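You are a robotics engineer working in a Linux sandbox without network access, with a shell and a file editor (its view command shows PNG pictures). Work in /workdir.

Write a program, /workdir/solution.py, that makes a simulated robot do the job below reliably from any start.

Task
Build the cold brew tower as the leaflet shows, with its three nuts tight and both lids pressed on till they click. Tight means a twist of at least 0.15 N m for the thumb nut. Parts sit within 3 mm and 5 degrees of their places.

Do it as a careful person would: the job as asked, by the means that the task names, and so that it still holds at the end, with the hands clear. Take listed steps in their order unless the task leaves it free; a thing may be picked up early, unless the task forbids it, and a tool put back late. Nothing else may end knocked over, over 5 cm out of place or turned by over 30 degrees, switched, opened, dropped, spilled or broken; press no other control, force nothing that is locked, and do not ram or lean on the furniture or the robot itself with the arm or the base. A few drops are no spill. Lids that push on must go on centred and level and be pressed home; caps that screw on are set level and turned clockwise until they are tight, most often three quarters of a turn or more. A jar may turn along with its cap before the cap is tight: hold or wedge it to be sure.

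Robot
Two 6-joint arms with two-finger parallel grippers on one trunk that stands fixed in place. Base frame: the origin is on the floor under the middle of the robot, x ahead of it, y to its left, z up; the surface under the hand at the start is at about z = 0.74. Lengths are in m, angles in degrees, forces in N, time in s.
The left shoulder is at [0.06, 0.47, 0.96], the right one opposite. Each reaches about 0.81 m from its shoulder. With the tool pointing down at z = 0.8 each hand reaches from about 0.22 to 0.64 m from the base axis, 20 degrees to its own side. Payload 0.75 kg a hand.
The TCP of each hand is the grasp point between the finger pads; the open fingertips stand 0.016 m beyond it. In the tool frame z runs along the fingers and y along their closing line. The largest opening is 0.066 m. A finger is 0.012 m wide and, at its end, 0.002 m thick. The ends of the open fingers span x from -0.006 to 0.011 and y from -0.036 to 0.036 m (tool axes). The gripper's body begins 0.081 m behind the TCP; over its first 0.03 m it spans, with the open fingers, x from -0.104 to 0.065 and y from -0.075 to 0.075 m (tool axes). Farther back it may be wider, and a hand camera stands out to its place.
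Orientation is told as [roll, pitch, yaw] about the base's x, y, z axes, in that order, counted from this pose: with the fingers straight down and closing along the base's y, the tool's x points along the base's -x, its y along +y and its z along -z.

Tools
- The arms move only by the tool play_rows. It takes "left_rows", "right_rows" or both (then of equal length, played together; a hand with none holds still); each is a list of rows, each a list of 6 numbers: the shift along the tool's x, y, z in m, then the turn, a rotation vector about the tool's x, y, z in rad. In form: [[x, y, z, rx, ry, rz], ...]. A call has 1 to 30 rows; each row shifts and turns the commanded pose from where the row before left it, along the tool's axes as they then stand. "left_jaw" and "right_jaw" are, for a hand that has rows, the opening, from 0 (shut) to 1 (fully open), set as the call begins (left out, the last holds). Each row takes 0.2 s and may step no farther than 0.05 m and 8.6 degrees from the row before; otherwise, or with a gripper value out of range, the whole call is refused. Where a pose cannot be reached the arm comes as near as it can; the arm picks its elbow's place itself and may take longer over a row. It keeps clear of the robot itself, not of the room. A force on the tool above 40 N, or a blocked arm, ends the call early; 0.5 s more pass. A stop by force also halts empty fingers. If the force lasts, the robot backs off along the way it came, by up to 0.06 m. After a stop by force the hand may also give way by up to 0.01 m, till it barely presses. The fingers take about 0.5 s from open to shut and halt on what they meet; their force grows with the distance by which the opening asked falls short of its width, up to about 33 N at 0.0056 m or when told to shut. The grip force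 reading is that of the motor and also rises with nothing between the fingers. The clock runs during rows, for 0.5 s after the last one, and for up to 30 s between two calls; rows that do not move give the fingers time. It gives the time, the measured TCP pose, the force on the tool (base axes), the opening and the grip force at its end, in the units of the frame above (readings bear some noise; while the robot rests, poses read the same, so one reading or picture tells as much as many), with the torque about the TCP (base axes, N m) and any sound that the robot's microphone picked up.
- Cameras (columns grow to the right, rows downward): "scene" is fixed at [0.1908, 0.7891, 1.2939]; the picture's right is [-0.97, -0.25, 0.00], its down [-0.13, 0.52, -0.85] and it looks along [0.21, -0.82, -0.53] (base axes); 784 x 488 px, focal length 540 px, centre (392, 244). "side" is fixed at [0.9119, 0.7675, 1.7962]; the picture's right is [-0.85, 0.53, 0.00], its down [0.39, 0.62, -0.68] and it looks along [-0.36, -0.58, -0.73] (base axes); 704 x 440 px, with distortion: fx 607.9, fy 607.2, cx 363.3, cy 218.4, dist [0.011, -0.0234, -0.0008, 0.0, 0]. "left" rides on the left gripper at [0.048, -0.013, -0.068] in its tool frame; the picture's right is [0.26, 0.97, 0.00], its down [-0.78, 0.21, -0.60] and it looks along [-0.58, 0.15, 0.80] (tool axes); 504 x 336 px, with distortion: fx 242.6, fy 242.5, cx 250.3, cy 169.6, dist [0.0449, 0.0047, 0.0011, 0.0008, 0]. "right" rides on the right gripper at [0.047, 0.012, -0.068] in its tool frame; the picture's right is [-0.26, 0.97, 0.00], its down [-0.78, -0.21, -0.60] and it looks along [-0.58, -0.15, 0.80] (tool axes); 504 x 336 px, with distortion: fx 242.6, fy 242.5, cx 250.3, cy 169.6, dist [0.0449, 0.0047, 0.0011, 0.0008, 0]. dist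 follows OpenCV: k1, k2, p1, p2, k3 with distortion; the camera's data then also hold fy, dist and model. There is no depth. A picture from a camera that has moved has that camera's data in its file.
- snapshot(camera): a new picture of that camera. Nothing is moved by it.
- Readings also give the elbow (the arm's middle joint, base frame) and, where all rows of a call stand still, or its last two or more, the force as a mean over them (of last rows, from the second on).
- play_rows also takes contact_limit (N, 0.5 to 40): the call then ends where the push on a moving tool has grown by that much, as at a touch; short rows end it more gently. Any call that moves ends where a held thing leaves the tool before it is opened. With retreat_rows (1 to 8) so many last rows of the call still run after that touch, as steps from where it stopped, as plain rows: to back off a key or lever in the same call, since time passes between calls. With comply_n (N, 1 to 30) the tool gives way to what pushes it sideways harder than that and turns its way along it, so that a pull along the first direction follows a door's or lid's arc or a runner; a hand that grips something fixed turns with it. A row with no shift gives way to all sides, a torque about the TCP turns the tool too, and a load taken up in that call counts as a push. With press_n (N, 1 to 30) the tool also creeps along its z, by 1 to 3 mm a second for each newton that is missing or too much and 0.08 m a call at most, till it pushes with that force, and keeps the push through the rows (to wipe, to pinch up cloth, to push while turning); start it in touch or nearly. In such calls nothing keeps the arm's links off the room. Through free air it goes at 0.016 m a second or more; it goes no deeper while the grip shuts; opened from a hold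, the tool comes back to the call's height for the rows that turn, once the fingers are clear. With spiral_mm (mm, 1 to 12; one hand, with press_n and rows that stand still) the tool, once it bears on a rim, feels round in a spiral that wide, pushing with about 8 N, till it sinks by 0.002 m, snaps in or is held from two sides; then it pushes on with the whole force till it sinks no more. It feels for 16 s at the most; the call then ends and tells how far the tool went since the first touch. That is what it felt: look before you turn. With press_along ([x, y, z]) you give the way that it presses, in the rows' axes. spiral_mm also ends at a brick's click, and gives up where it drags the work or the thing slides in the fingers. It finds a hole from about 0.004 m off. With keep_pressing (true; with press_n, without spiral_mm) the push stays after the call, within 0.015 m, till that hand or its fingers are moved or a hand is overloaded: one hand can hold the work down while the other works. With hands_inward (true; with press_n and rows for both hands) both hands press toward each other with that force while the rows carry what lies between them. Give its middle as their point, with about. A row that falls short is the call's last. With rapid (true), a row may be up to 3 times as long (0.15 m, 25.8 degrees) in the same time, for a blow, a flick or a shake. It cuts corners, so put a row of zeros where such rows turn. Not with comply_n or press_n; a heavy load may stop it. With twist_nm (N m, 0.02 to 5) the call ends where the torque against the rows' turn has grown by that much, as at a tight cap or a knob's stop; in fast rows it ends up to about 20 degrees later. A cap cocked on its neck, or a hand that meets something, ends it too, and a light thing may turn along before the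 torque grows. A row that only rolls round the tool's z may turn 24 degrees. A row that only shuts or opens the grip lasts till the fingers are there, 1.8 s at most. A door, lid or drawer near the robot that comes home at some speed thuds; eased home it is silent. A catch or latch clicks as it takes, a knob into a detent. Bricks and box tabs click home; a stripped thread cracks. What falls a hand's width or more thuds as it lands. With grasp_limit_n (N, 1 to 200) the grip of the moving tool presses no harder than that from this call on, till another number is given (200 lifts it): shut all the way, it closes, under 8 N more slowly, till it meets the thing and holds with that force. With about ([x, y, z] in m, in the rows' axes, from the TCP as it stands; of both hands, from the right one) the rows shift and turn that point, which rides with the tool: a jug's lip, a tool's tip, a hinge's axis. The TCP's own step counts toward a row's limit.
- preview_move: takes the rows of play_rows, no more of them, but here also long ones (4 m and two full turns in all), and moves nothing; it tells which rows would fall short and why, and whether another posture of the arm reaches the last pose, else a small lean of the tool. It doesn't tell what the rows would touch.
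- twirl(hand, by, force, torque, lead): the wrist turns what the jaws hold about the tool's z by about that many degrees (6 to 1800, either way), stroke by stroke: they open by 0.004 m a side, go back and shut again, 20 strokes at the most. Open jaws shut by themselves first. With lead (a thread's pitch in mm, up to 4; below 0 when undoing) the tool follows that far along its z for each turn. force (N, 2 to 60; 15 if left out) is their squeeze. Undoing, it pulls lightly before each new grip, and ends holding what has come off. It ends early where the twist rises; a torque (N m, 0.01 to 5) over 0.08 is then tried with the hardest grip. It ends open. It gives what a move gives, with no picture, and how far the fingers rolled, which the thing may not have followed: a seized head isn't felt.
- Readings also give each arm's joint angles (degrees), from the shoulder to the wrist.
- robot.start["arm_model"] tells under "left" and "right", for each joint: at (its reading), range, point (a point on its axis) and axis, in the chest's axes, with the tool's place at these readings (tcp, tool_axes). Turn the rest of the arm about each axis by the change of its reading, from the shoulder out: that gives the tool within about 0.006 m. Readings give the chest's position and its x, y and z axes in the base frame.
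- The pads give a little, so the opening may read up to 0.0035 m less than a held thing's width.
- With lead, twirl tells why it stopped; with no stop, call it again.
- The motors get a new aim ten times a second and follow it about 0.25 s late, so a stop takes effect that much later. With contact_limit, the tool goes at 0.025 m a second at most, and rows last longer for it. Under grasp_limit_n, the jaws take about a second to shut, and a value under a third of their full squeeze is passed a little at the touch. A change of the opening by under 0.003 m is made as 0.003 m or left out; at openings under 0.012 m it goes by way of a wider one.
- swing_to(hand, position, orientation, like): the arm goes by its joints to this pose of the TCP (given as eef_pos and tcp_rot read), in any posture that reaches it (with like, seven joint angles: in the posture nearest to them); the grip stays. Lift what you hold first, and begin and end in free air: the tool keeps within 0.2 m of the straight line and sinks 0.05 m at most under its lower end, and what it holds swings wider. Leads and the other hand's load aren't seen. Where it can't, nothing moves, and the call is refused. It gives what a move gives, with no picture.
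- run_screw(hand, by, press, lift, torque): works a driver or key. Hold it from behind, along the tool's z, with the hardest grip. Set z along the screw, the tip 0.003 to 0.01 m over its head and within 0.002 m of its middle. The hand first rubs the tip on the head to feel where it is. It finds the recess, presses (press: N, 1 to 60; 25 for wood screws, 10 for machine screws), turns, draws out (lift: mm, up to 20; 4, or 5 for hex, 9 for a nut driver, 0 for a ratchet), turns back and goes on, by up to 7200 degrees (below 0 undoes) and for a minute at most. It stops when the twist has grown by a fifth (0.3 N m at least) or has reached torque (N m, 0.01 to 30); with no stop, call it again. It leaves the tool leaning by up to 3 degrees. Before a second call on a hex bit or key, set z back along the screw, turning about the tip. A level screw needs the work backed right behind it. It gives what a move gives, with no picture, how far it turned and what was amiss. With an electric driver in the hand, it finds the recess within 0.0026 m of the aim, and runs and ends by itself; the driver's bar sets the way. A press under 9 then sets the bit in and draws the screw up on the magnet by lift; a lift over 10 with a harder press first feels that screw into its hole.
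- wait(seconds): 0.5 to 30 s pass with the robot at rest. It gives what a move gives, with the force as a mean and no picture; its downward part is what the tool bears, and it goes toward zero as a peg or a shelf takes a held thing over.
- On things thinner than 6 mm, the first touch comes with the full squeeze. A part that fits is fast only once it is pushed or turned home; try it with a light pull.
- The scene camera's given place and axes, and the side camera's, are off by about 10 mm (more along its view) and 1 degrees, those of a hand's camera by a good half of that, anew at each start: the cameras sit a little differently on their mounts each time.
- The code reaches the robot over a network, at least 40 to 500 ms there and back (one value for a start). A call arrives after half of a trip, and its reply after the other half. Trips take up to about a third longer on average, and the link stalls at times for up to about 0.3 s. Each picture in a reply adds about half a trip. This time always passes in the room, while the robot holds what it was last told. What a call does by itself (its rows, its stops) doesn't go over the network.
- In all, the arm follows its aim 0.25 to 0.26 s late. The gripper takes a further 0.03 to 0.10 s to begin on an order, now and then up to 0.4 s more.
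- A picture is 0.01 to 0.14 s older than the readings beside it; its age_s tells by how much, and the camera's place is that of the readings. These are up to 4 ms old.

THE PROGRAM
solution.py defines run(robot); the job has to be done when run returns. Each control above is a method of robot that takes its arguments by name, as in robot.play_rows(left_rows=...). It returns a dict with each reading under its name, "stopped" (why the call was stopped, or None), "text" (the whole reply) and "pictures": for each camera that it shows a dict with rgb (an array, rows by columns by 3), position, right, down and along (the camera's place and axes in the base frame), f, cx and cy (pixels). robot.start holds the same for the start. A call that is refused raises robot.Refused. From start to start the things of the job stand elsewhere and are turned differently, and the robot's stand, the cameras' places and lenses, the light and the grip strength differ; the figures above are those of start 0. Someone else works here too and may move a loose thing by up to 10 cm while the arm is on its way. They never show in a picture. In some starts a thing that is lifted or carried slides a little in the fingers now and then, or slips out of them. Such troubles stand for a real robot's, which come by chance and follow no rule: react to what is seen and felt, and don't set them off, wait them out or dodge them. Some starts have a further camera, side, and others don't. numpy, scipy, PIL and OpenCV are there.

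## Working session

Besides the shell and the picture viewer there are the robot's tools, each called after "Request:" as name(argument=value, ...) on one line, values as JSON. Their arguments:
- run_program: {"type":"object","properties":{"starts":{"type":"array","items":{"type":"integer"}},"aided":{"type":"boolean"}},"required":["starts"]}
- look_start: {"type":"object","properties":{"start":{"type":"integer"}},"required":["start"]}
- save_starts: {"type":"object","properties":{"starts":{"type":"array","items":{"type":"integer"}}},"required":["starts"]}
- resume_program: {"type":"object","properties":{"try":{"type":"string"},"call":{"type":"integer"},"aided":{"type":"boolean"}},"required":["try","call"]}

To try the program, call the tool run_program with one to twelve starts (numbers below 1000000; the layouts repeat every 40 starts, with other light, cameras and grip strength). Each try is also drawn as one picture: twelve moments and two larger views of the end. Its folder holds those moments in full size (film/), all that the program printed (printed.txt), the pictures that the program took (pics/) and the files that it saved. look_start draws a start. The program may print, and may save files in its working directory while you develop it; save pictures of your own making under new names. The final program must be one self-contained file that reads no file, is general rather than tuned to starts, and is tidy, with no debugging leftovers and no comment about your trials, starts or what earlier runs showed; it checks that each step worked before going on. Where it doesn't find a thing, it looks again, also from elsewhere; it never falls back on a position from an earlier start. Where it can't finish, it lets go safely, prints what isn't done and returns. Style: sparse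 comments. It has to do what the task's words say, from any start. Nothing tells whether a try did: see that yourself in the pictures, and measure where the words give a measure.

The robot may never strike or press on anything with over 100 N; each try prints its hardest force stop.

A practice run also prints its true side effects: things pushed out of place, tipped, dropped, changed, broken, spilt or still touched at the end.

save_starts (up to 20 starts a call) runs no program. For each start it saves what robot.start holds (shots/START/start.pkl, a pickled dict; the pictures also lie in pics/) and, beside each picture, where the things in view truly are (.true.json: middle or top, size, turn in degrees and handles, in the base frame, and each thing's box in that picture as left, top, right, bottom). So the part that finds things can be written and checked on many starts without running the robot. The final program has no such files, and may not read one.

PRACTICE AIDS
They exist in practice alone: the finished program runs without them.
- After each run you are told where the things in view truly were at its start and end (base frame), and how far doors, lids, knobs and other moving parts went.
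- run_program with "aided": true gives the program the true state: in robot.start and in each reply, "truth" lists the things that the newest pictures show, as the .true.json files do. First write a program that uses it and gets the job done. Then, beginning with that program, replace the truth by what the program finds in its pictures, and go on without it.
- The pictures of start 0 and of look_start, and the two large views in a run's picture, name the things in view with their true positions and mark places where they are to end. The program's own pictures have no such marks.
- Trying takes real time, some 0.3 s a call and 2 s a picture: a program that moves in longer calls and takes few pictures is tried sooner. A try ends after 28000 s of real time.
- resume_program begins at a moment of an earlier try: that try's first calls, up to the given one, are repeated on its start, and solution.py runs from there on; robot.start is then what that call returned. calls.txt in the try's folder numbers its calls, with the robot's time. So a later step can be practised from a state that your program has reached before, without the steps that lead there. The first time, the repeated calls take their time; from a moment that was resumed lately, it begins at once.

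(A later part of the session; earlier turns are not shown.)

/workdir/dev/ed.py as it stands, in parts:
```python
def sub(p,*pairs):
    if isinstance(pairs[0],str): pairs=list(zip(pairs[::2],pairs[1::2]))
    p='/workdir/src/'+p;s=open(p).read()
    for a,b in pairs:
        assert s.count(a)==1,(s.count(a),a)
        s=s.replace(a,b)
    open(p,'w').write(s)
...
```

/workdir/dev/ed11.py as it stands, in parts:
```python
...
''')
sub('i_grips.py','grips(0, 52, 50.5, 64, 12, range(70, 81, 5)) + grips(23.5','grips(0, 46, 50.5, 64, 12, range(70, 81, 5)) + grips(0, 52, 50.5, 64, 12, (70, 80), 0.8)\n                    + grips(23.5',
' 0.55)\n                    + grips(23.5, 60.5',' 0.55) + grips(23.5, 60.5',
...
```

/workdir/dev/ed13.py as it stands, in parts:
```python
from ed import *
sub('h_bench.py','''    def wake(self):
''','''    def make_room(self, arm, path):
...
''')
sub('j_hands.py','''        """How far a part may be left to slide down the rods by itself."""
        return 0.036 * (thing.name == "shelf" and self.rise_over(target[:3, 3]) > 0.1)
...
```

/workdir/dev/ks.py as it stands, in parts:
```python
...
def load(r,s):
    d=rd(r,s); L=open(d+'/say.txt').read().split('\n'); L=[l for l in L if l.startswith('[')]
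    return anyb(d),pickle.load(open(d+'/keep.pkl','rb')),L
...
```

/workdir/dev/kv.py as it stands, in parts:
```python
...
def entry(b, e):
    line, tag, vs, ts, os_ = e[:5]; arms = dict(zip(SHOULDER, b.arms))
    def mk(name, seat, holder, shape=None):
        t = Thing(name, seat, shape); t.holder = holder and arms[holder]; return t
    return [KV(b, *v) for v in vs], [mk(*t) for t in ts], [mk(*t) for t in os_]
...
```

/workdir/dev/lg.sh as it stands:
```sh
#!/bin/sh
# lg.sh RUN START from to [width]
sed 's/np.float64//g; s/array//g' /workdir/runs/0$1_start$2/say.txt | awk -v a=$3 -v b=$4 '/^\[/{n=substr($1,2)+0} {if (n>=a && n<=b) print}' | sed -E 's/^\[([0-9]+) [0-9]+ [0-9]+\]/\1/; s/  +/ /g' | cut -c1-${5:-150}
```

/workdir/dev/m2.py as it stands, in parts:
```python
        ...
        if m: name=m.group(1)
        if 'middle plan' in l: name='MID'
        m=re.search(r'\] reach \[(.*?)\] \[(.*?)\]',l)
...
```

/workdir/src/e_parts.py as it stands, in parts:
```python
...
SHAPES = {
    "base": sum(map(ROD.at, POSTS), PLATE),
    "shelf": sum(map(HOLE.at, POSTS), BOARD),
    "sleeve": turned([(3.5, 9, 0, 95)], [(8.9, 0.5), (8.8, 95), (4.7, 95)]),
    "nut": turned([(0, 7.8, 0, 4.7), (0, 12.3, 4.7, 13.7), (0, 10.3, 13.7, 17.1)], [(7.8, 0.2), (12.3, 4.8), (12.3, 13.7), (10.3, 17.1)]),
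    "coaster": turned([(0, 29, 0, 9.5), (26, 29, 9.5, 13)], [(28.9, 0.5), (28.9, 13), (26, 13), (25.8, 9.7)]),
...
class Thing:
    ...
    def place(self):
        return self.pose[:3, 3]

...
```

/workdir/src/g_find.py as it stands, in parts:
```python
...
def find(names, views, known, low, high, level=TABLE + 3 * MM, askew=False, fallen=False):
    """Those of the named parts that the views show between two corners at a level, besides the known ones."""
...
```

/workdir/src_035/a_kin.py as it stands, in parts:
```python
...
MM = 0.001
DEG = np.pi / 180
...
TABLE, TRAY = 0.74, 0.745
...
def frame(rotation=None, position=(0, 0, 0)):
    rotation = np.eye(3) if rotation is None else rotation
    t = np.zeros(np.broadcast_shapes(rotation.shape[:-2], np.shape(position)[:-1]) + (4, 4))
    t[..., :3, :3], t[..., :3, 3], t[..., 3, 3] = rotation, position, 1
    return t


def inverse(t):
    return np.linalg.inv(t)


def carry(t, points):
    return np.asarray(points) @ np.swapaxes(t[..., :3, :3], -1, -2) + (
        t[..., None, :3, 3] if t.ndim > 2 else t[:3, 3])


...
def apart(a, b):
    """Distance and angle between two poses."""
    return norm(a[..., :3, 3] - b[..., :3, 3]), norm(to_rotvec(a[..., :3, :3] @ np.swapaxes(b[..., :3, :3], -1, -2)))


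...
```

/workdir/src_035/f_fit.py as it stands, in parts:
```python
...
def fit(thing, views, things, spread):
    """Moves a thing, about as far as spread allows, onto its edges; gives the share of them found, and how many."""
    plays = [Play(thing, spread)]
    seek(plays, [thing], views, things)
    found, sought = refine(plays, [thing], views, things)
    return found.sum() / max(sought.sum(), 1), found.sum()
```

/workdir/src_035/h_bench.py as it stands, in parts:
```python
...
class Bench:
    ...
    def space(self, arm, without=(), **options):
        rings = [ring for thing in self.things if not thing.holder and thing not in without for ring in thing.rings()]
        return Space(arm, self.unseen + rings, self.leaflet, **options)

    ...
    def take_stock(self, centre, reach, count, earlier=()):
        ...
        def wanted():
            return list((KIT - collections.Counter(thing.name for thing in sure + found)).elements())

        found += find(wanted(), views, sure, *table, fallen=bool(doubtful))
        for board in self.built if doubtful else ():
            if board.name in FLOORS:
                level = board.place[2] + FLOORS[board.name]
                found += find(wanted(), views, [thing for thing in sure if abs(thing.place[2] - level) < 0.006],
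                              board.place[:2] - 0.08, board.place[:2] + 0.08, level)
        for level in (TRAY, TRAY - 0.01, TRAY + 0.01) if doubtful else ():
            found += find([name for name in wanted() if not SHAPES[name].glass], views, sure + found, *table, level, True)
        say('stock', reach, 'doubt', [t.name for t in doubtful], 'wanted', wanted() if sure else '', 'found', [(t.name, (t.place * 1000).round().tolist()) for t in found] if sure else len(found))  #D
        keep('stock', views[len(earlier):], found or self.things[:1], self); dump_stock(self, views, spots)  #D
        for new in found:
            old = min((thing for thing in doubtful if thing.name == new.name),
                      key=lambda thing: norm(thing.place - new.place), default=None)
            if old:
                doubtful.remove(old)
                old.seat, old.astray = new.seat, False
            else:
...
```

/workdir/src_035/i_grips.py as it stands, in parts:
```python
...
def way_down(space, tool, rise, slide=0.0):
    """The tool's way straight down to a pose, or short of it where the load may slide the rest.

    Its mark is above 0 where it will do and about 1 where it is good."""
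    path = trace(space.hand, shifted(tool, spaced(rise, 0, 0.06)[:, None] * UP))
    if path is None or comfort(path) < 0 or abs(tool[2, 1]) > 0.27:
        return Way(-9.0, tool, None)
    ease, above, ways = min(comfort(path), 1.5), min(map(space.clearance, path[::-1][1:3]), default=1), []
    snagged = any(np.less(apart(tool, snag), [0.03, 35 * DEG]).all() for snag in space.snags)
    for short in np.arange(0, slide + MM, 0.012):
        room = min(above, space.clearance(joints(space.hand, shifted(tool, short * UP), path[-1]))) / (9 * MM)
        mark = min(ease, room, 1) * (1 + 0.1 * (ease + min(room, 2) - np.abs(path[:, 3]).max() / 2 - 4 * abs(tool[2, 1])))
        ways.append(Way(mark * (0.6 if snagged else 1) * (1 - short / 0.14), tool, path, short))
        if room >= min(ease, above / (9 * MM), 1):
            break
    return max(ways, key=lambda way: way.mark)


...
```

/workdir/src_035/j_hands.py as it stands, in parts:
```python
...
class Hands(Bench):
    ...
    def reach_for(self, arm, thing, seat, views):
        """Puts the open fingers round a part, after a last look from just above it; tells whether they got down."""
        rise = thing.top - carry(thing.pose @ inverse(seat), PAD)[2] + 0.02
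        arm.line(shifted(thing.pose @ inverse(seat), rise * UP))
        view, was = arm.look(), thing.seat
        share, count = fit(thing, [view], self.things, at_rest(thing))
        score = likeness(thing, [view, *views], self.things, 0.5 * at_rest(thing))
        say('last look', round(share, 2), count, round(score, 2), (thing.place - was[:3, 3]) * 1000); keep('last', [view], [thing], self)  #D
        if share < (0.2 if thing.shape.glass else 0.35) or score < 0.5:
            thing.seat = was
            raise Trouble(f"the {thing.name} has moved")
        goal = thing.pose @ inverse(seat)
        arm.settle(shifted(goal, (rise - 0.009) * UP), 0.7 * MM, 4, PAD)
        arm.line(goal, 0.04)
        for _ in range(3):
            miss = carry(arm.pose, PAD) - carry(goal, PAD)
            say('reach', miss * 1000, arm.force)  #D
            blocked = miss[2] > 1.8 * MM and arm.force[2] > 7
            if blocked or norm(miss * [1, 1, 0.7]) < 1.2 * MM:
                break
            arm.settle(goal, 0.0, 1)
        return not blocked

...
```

```bash
cd /workdir/dev; ./lg.sh 35 215 1150 1262 150 | grep -vE "^[0-9]+ (tower|viewpoints|guesses)"; echo; ./lg.sh 35 214 1540 1665 150 | grep -vE "^[0-9]+ (tower|viewpoints|guesses|in hand|gauge)"
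```

```text
1152 tighten [19. 25. 22.] 24.0 h 227.2 
1155 nut seen [-0.13 -0.59 0. ]
1159 tighten [26. 24.] 23.8 h 227.2 
1179 CHECK nut 0.93 [ 0.61 -0.34 -0.07] [-0.63 0.25]
1179 CHECKPOINT 14
1179 ===== nut
1185 inspect nut 0.79 [-0.33 -0.34 1.14] [507.37 90.64 747.7 ]
1185 plan nut left 1.0 (0.0, 20, 0.0102, ([-40., 49., 73., -1., 38., 2.]))
1189 last look 0.92 97.0 0.76 [-0.18 0.23 0.43]
1191 reach [ 3.22 -2.39 6.8 ] [-7.8 6. 7. ]
1192 reach [ 3.51 -2.55 6.69] [-0.2 0.6 8.2]
1194 last look 0.89 95.0 1.07 [-1.47 1.46 2.39]
1199 reach [-0.27 -0.35 4.29] [-3.9 2.6 7.2]
1200 TROUBLE Trouble("the nut wasn't caught")
1217 inspect nut 0.85 [ 1.53 -1.86 -2.7 ] [507.25 90.46 747.81]
1217 plan nut left 1.01 (0.0, 20, 0.0102, ([-44., 51., 68., 17., 46., -49.]))
1221 last look 0.92 99.0 0.79 [-0.51 0.02 0.5 ]
1226 reach [-0.06 0.6 -0.73] [0.2 0.6 1.4]
1227 grip 28.0 [-2.52 -1.13 -1.32]
1228 TROUBLE Trouble("the nut wasn't caught")
1241 inspect nut 0.76 [-0.88 0.66 -0.54] [505.86 91.15 747.77]
1241 plan nut left 0.98 (0.0, 20, 0.0102, ([-36., 51., 68., -18., 47., 53.]))
1245 last look 0.9 96.0 0.79 [0.44 0.36 0.13]
1250 reach [-0.27 0.38 0.05] [-0.6 -0.7 2.6]
1251 grip 24.3 [-0.68 1.11 -0.96]
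1253 in hand 1 [1.09] 1.11 [85.] pad [-0.15 0.56 -0.04] foot [-0.17 0.57 -0.04] [ 0.12 0.15 -0.05] 24.3 arms [0. 0. 0.]
1253 bring 0.85 [[-66.0, 34.0, 50.0, 13.0, 81.0, -43.0], [-66.0, 34.0, 55.0, 14.0, 76.0, -44.0]]
1256 in hand 1 [1.06] 1.08 [86.] pad [-0.05 0.17 0.13] foot [-0.07 0.17 0.12] [ 0.11 -0.04 -0.04] 24.3 arms [0. 0. 0.]

1541 nut seen [-0.04 0.25 -0. ]
1546 tighten [23. 24. 16.] 24.1 h 227.1 
1567 CHECK nut 0.93 [ 0.12 -0.26 -0.25] [-0.13 0.61]
1567 CHECKPOINT 15
1567 ===== nut
1572 inspect nut 0.81 [-1.05 1.42 1.35] [486.63 202.37 749.05]
1572 plan nut left 0.89 (0.0, 50, 0.0102, ([-15., 57., 70., -49., 77., 128.]))
1576 last look 0.68 81.0 0.83 [ 0.16 -0.22 1.36]
1581 reach [ 1.69 -1.16 0.82] [-5.6 2.1 3.1]
1582 reach [ 0.38 -0.66 1.02] [ 0.4 0.1 -1. ]
1583 grip 24.1 [-1.48 -0.16 -0.12]
1585 bring 0.96 [[-72.0, 35.0, 63.0, 24.0, 30.0, -29.0], [-72.0, 36.0, 66.0, 27.0, 26.0, -33.0]]
1595 off [ 1.86 -1.05 13.7 ] 2.4 0.89
1602 probed [-0.17 -0.08 6.55] [-0.44 -0.69 -3.5 ] [-0.6 0.1 3.4]
1607 in? [ 3.76 -3.02 1.95]
1608 lower -2 [-1.72 -1.05 2.06] [ 3.9 -11.8 -0.9]
1608 start thread 45
1618 CHECK nut 0.3 [ 0.01 -0.59 0.75] [ 0.36 -1.44]
1623 CHECK nut 0.83 [-7.13 4.23 -0.65] [-1.09 -0.32]
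1623 TROUBLE Trouble("the nut isn't in its place")
1634 CHECK nut 0.99 [ 0.48 -0.86 -0.44] [-0.67 -0.04]
1636 screw right 0 205 hold 0.07
1644 post left 17.1
1647 nut seen [-2.3 -0.16 0. ]
1650 nut seen [ 1.89 -0.27 0. ]
1653 turn 160 of 200 0 h 233.6 tz 0.09 23.4 [2.4 5.9 1.5] 
1656 nut seen [ 2.15 -0.48 -0. ]
1659 turn 160 of 200 0 h 233.4 tz 0.111 23.8 [2.6 6.1 0.5] 
1662 nut seen [ 2.07 -0.06 -0. ]
1665 turn 160 of 200 0 h 232.6 tz 0.091 24.1 [2. 4.3 0.1] 
```

```bash
cd /workdir/dev; python3 - <<'E'
from ed import *
sub('h_bench.py','''        for level in (TRAY, TRAY - 0.01, TRAY + 0.01) if doubtful else ():
            found += find([name for name in wanted() if not SHAPES[name].glass], views, sure + found, *table, level, True)
''','''        for level in TRAY + np.array([0, -10, 10] if doubtful else [4, -7]) * MM:
            found += find([name for name in wanted() if not SHAPES[name].glass], views, sure + found, *table, level, bool(doubtful))
''')
E
OMP_NUM_THREADS=1 python3 ks.py 35:215:1185:inspect 35:215:1189:last 35:215:1194:last 35:215:1221:last 35:215:1245:last full=1 cols=3
```

```text
(no output)
```

View /workdir/pics/m.png

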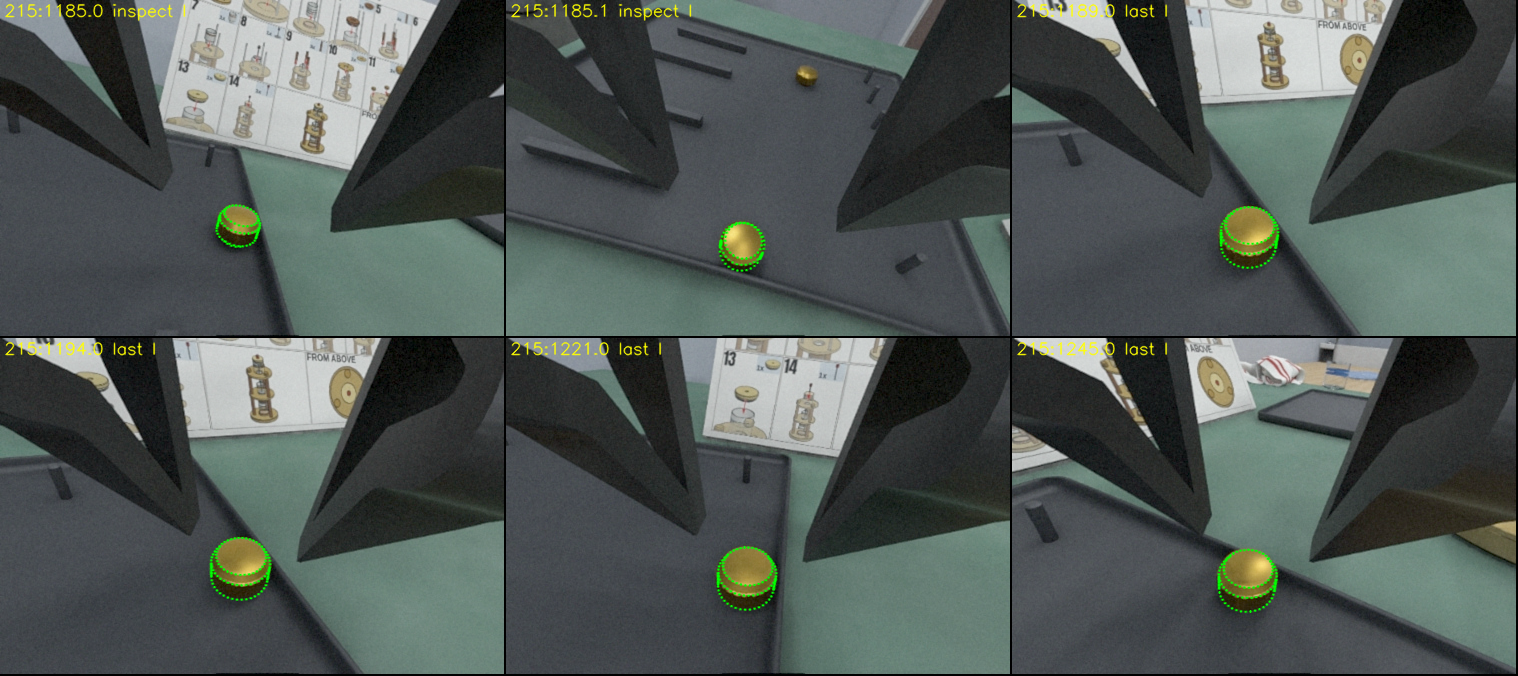

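```bash
cd /workdir/dev; python3 - <<'E'
from ed import *
sub('j_hands.py','blocked = miss[2] > 1.8 * MM and arm.force[2] > 7','blocked = arm.force[2] > 9 - 2.5 * (miss[2] > 1.2 * MM)')
sub('i_grips.py','snagged = any(np.less(apart(tool, snag), [0.03, 35 * DEG]).all() for snag in space.snags)','snags = sum(np.less(apart(tool, snag), [0.03, 35 * DEG]).all() for snag in space.snags)',
'mark * (0.6 if snagged else 1) * (1 - short / 0.14)','mark * 0.55**snags * (1 - short / 0.14)')
E
for s in ../runs/035_start2*; do echo -n "${s##*start}: "; grep -E "\] (tighten|screw|CHECK nut)" $s/say.txt | sed -E 's/^\[[0-9 ]+\] //; s/tighten \[(.*)\] ([0-9.]+) h ([0-9.]+).*/(\1)/; s/screw (.).* ([0-9]+) ([0-9]+) hold.*/\n   \1\2/; s/CHECK nut ([0-9.]+) \[ *[-0-9.]+ +[-0-9.]+ +([-0-9.]+) *\].*/z\2/; s/\.([ )])/\1/g; s/  +/ /g' | tr '\n' ' ' | sed -E 's/ +([lr][0-9])/\n    \1/g'; echo; done | cut -c1-220
```

```text
212: z-0.39
    r8 ( 7 9 5 8 3 11 11) (21 34 34 29) (29 37) z-0.26 z-0.19
    l0 (26 34 33 24) (33 39) z-0.77 z-0.18
    r0 (19 22 23 36 38) (26 16) (23 23 16) z-0.29 
213: z-0.53
    r4 ( 9 8 8 7 7 9 11) (15 17 21 26 21) (20 16) (18 21 18) (26 28 23) z-0.43 z-0.42
    r0 (21 30 23) (23 29 25) z-0.41 z-0.1
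    r0 (21 28 27 25) (22 33 31) z-0.49 
214: z-0.2
    r0 (19 20 22 28 27 23) (16 15 6 24 32 29) z-0.58 z0.32
    r0 ( 8 7 12 7 11 9 5) ( 5 6 10 10 10 7 7) (15 10 9 15 21 27 33) (24 21) (23 24 16) z-0.25 z0.75 z-0.65 z-0.44
    r0 (25 30 30 32 22) (12 13 28 36 26) z-0.56 
215: z-0.32
    r0 ( 6 8 10 17 21 19) (20 18) (19 25 22) (26 24) z-0.07 z-0.17
    r0 (15 21 23 25 31 24) (17 15 8 17 26 33 24) z-0.18 z-0.23
    r0 (15 13 7 13 9 13 23) (24 24 26 17) (12 17 31 25) z-0.18 
216: z-0.22
    r8 ( 9 10 5 11 13 9 6) (14 11 16 23 22 27 26) (22 26 37) z-0.13 z-0.59
    l0 ( 9 11 10 11 14 11 9) ( 9 12 12 9 9 9 9) (16 19 14 21 22 29 36) (36 44) z-0.47 z0.02
    r0 (31 18) (31 40) z-0.36 
217: z-0.19
    r16 (17 17 21 14) (16 28 31 23) ( 8 16 21 31 37) z-0.2 z-0.23
    l0 (13 9 14 30 33 33 31) (23 -0) (22 18) z-0.47 z-0.01
    r0 (18 22 26 31 35 37) (26 21) (22 20) z-0.67 
218: z-0.37
    r16 (23 24 24 20) (29 34 32) (20 25 36) z-0.12 z-0.49
    l0 (18 6 26 26 24 38) (40) z-0.37 z-0.58
    r0 ( 9 9 5 14 7 10 10) (13 6 9 9 8 9 6) ( 7 8 10 11 11 8 8) (24 37) (24 36 39) z-0.6 
219: z-0.13
    r8 (20 26 11) (28 29 26) (29 37) z-0.43 z-0.3
    l0 (24 29 22) (34 33 33 36 33) z-0.39 z0.9
    r0 ( 9 10 22 23 30 33 32) (37) z-0.62 
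220: z-0.22
    r16 (9 7 8 4 6 5 5) (20 18 22 19) (21 28 27 33 22) (14 12 16 24 30 32 23) z-0.13 z0.08
    l0 (18 20 12) (32 28) (27 33 29) z-0.41 z-0.14
    r0 (19 31 35 37) ( 8 16 29 32 30) z-0.28 
221: z-0.33
    r0 (29 28 18) (36) z-0.34 z-0.2
    l4 (18 25 25 29 28 33 39)
    l0 (27 21) (27 24) (33 26) z-0.59 z-0.13
    r0 (12 12 27 28 33 35 36) (28 21) z-0.48 
222: z0.24
    r8 (7 5 6 9 2 7 8) (13 20 22 18) (17 24 30 29 35 27) (17 13 12 14 22 27 36) z-0.3 z-0.53
    l0 (22 19) (27 18) (23 7) z-0.48 z-0.11
    r0 (21 34 38) ( 9 21 34 41) z-0.3 
223: z-0.48
    r12 (15 16 23 25 28 27 20) (14 16 13 20 30 35 23) z-0.73 z-0.1
    l0 (32 33 25) (33 26) z-0.52 z0.2
    r0 (10 10 8 26 32 28) (18 10 12 22 30 28 31) z-0.25 
```

```bash
cd /workdir; for s in runs/035_start2*; do echo -n "${s##*start}: "; grep -E "\] (MIDDLE|middle plan)" $s/say.txt | sed -E 's/^\[[0-9 ]+\] //; s/MIDDLE (True|False) \[([^]]*)\].*/\1[\2]/; s/middle plan/>/; s/  +/ /g' | tr '\n' ' '; echo; done
```

```text
212: True[ 0.24 -1.62 0. ] > right 0.72 0.0155 True[-0.19 -0.72 0. ] 
213: True[-0.05 -0.65 0. ] 
214: True[-0.09 0.29 0. ] 
215: True[1.14 0.96 0. ] 
216: True[0.34 2.18 0. ] > left 0.6 -0.0155 True[ 0.93 -0.08 0. ] 
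217: True[1.1 1.82 0. ] > left 0.65 -0.0155 True[-0.01 -0.84 0. ] 
218: True[2.68 0.69 0. ] > left 0.73 -0.0155 True[-0.54 2.61 0. ] > right 0.57 0.0155 True[ 0.19 -1.57 0. ] > right 0.75 0.0155 
219: True[0.87 0.3 0. ] 
220: True[ 1.83 -0.22 0. ] > right 0.69 0.0155 True[0.24 1.91 0. ] > right 0.7 0.0155 True[0.59 1.34 0. ] 
221: True[ 1.68 -1.5 0. ] > right 0.75 0.0155 True[0.65 0.94 0. ] 
222: True[-2.23 -1.24 0. ] > right 0.59 0.0155 True[2.46 0.41 0. ] > left 0.74 -0.0155 True[-1.26 1.73 0. ] > left 0.6 -0.0155 
223: True[1.58 1.54 0. ] > left 0.72 -0.0155 True[-1.05 -0.94 0. ] 
```

```bash
cd /workdir; for s in runs/035_start2*; do echo -n "${s##*start} "; grep -E "CHECK (shelf|cup|filter|tank|needle|pale)" $s/say.txt | sed -E 's/^\[([0-9]+) [0-9]+ [0-9]+\] CHECK//; s/  +/ /g; s/ [0-9.]+ \[ ?/ [/; s/ [-0-9.]+ ?\] \[.*$/]/' | tr '\n' '|'; echo; done; for s in 213 216 223 218; do awk '/===== filter/{p=1} /===== sleeve/{p=0} p' runs/035_start$s/say.txt | grep -E "\] (plan|probed|in\?|lower|CHECK )" | sed 's/np.float64//g; s/array//g' | sed -E 's/^\[([0-9]+) [0-9]+ [0-9]+\]/\1/; s/  +/ /g' | cut -c1-110; done
```

```text
212  shelf [-0.85 -0.56]| cup [0.21 0.18]| filter [0.61 -0.11]| shelf [0.97 0.1]| tank [-0.37 -0.89]| pale lid [0.31 0.65]| needle [0.05 -0.7]|
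213  shelf [0.61 -1.33]| cup [-1.05 0.08]| filter [1.42 -0.76]| shelf [-0.08 -0.07]| tank [-0.59 -0.51]| pale lid [2.02 -0.06]| needle [0.1 -1.09]|
214  shelf [0.48 0.18]| cup [0.03 -0.91]| filter [0.46 -1.88]| shelf [0.49 0.21]| tank [0.02 -1.12]| pale lid [-0.96 -0.19]| needle [0.13 0.01]|
215  shelf [0.3 -0.71]| cup [-0.32 -0.09]| filter [-0.37 -0.05]| shelf [1.02 -0.85]| tank [-0.11 0.02]| pale lid [-2.05 0.19]| needle [0.62 -0.22]|
216  shelf [-0.38 -0.96]| cup [-0.74 0.09]| filter [-0.4 0.22]| shelf [0.08 0.78]| tank [-1.08 0.74]| pale lid [0.14 0.05]| needle [0.31 -0.93]|
217  shelf [-0.53 0.07]| cup [-0.71 -0.58]| filter [-0.36 -0.01]| shelf [-0.32 0.54]| tank [0.46 -1.44]| pale lid [-0.17 2.78]| needle [0.39 0.42]|
218  shelf [0.38 -0.67]| cup [-0.29 -0.21]| filter [-0.71 -1.01]| shelf [1.23 -0.63]| tank [1.11 -0.34]| pale lid [-0.98 -0.89]| needle [-0.47 0.68]|
219  shelf [-0.22 -0.3]| cup [-1.28 -0.89]| filter [1.83 0.06]| shelf [-0.18 -0.05]| tank [-0.45 0.4]| pale lid [0.29 -0.38]| needle [0.39 -0.53]|
220  shelf [-0.71 0.19]| cup [0.79 -0.69]| filter [-0.71 -1.13]| shelf [-0.52 0.79]|
221  shelf [-0.05 -0.79]| cup [0.78 -0.46]| filter [1.47 -0.95]| shelf [-0.49 0.6]| tank [1.96 -0.72]| pale lid [0.38 -0.89]| needle [0.16 0.13]|
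222  shelf [-0.66 1.16]| cup [1.52 -0.94]| filter [0.91 0.74]| shelf [-1.21 0.96]| tank [-0.25 -1.09]| pale lid [0.17 2.81]| needle [1.02 0.03]|
223  shelf [-0.46 0.2]| cup [1.23 -0.43]| filter [-0.75 0.78]| shelf [0.52 0.7]| tank [-0.66 0.39]| pale lid [1.31 -0.42]| pale lid [2.68 0.84]| pale lid [0.67 -0.85]| pale lid [-0.31 -1.66]| pale lid [1.16 -2.22]| pale lid [0.82 -2.13]|
741 plan filter right 1.27 (0.0, 20, 0.057, ([ 17., 28., 102., -15., 65., 145.]))
780 probed [-0.08 1.04 45.42] [ 0.14 -0.1 -11.63] [0.5 0.4 1.7]
789 in? [ 2.84 -14.07 1. ]
790 lower -2 [ 0.26 -0.09 0.69] [-0.4 0.3 2. ]
800 CHECK filter 1.11 [ 1.42 -0.76 -0.91] [-0.11 -0.07]
731 plan filter right 1.26 (0.0, 20, 0.057, ([ -18., 39., 84., 14., 72., -144.]))
770 probed [-0.1 0.28 45.91] [ -0.41 -0.67 -12.84] [0.5 1.3 2.4]
779 in? [ 1.05 -15.45 1.18]
780 lower -2 [0.19 0.24 0.34] [-0.6 0.3 4.4]
792 CHECK filter 1.11 [-0.4 0.22 -0.78] [-0.2 -0.46]
719 plan filter right 1.26 (0.0, 20, 0.057, ([ 16., 35., 90., 13., 71., -146.]))
756 probed [-0.28 0.12 45.86] [ -1.12 0. -11.95] [ 0.1 -0.3 1.5]
765 in? [ 2.47 -13.46 0.22]
766 lower -2 [-0.26 -0.35 0.58] [-0.6 0.2 3.3]
777 CHECK filter 1.11 [-0.75 0.78 -0.26] [-0.31 -0.71]
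783 plan filter right 1.27 (0.0, 20, 0.057, ([ 27., 24., 109., 2., 26., -4.]))
817 probed [ 0.16 0.02 44.44] [ -0.25 -1.17 -12.24] [0.5 0.9 1.7]
824 in? [ 1.2 -14.4 0.17]
825 lower -2 [-0.65 -1.17 0.68] [-1. 0.3 1.5]
834 CHECK filter 1.09 [-0.71 -1.01 -0.81] [-0.59 -0.35]
```

```bash
cd /workdir/dev; cat > m7.py <<'E'
from ks import *
import sys
for s in map(int,sys.argv[1:]):
    b,K,L=load(35,s); out=[]
    n9=ld(35,'cp_9',s).call_no
    for e in K:
        call=int(L[e[0]-1][1:].split()[0])
        if e[1]=='tower' and call>=n9-5 and len(e[2])>=2:
            V,T,O=entry(b,e)
            base=[t for t in O if t.name=='base'][0]; f=[t for t in O if t.name=='filter'][0]; c=[t for t in O if t.name=='cup'][0]
            r=[]
            for t in (f,c):
                t.seat=frame(None,carry(base.seat,[0,0,(inverse(base.seat)@t.seat)[2,3]]))
                ax=t.place.copy()
                sh,cnt=fit(t,V,O,np.array([2,2,1,0,0,0])*MM)
                r.append(f"{(t.place-ax)[0]*1000:.1f},{(t.place-ax)[1]*1000:.1f}({cnt:.0f})")
            out.append(f"{call}: "+' c '.join(r))
    d=dict((o.split(':')[0],o) for o in out)
    print(s,' | '.join(list(d.values())[::2]))
E
OMP_NUM_THREADS=1 python3 m7.py 213 216 223 217
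```

```text
213 800: 0.9,-2.2(119) c -0.2,-1.0(152) | 910: 0.9,-2.0(133) c -0.9,-1.4(177) | 1019: 0.0,0.0(0) c 0.0,0.0(0) | 1216: -0.6,-1.4(95) c -0.6,-1.0(120) | 1268: -0.8,-2.1(39) c -0.3,-1.9(63) | 1384: 0.0,0.0(0) c -4.9,-2.8(0) | 1540: -0.4,-3.4(73) c -0.4,-1.5(123) | 1596: 0.0,0.0(0) c 0.0,0.0(0) | 1724: 0.0,0.0(0) c 0.0,0.0(0)
216 792: -1.5,-1.5(112) c -0.2,-2.1(147) | 892: -1.4,-1.3(104) c -0.5,-1.0(150) | 993: 0.0,0.0(0) c -0.6,-1.4(30) | 1201: -1.8,-1.1(114) c -0.5,-1.4(123) | 1265: -0.4,-0.9(31) c -0.6,-0.4(54) | 1408: -2.1,-0.8(38) c -0.8,-0.5(103) | 1570: -2.8,-0.2(114) c -1.2,-1.2(155) | 1620: 0.0,0.0(0) c -0.2,0.3(22) | 1736: 0.0,0.0(0) c 0.0,0.0(0)
223 777: 0.0,-0.4(108) c 1.6,0.3(131) | 878: -0.1,-0.2(97) c 0.8,0.7(123) | 985: 0.0,0.0(0) c 0.6,-0.6(29) | 1181: -0.8,0.2(80) c 0.6,-0.4(78) | 1309: 0.1,0.0(9) c 1.6,0.2(29) | 1419: -1.2,-0.2(10) c 0.2,1.0(29) | 1649: -2.6,-0.6(63) c -0.9,-0.7(70) | 1703: 0.0,0.0(0) c 0.0,0.0(0) | 1830: -2.0,0.1(100) c -1.2,-0.6(109) | 1839: 0.0,0.0(0) c 0.0,0.0(0) | 1920: 0.0,0.0(0) c 0.0,0.0(0) | 2000: -2.6,-1.0(39) c -0.6,-1.3(93) | 2011: 0.0,0.0(0) c 0.0,0.0(0) | 2202: -1.5,0.7(72) c -0.5,-1.0(126)
217 704: -1.4,-1.1(103) c -1.0,-0.8(160) | 815: -1.4,-1.2(97) c 0.0,0.3(159) | 929: -0.9,0.3(31) c -0.6,-0.8(67) | 1174: -1.8,-1.0(73) c -0.6,-0.3(131) | 1275: -1.4,-0.8(75) c 0.1,-0.4(149) | 1401: -0.9,-0.9(26) c -0.7,-0.6(80) | 1627: -0.1,0.5(85) c 0.9,0.5(124) | 1682: 0.0,0.0(0) c 0.8,1.1(20) | 1795: 0.0,0.0(0) c 0.0,0.0(0)
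```

```bash
cd /workdir; ls; ls dev src; wc -l src/*.py; cat dev/mk.sh dev/final.sh
```

```text
__pycache__
dev
pics
runs
shots
solution.py
src
src_024
src_027
src_029
src_031
src_035
start0
t_geo.py
t_list.py
dev:
a1.py
a2.py
a3.py
a4.py
a5.py
a6.py
a7.py
b1.pkl
b11.pkl
b14.pkl
b17.pkl
b20.pkl
b26.pkl
b3.pkl
b31.pkl
b5.pkl
b7.pkl
base.py
c1.pkl
c1.py
c2.py
c3.py
c4.py
c5.py
cal0.py
chk1.py
co.py
co2.py
co3.py
d0.py
d1.py
d2.py
d3.py
d4.py
design.py
drop.py
dry.py
e.py
e1.py
e2.py
ed.py
ed1.py
ed10.py
ed11.py
ed12.py
ed13.py
ed2.py
ed3.py
ed4.py
ed5.py
ed6.py
ed7.py
ed8.py
ed9.py
ex2.py
ex3.py
ex4.py
fake0.py
fake1.py
fake2.py
fake3.py
fake4.py
final.sh
fr1.py
fr2.py
full.py
fx.py
fy.py
g1.py
g2.py
g3.py
g4.sh
ga.pkl
ga.py
gb.py
gf.py
h1.py
h2.py
h3.py
h4.py
h5.py
h6.py
harness.py
hz.py
kin.py
ks.py
kv.py
l0.py
l1.py
l10.py
l2.py
l3.py
l4.py
l5.py
l6.py
l7.py
l8.py
l9.py
lg.sh
lib.py
m1.py
m2.py
m3.py
m4.py
m5.py
m6.py
m7.py
mem.sh
mk.sh
mont.py
mt.py
n1.py
noscrew.py
p1.py
p2.py
pl.py
plot.py
pre.py
prep.py
q.py
r1.py
r2.py
rg.py
rt.py
s1.py
s2.py
s3.py
s4.py
seq.py
sfm0.py
sfm1.py
sfm2.py
sfm2_005_start0.pkl
sfm3.py
sfm3_005_start0.pkl
sfm4.py
sfm4_005_start0.pkl
sfm5.py
sh.py
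sl.py
slips.py
t.py
t_cal.py
tm.py
tq.py
tr.py
tw.py
v1.py
v2.py
v3.py
v4.py
v5.py
v6.py
v7.py
w1.py
wq.py
wr.py
wv.py
x1.py
x2.py
x3.py
x4.py
x5.py
x6.py
y1.py
y2.py
y3.py
y4.py
yw.py

src:
a_kin.py
b_space.py
c_arm.py
d_view.py
e_parts.py
f_fit.py
g_find.py
h_bench.py
i_grips.py
j_hands.py
k_tower.py
   193 src/a_kin.py
   179 src/b_space.py
   204 src/c_arm.py
   285 src/d_view.py
   118 src/e_parts.py
   206 src/f_fit.py
   176 src/g_find.py
   185 src/h_bench.py
    91 src/i_grips.py
   332 src/j_hands.py
   676 src/k_tower.py
  2645 total
#!/bin/sh
cd /workdir; (cat src/*.py dev/harness.py; for f in "$@"; do cat dev/$f; done) > solution.py; python3 -m py_compile solution.py
#!/bin/sh
cd /workdir; cat src/*.py | grep -v '#D$' > solution.py; python3 -m py_compile solution.py
```

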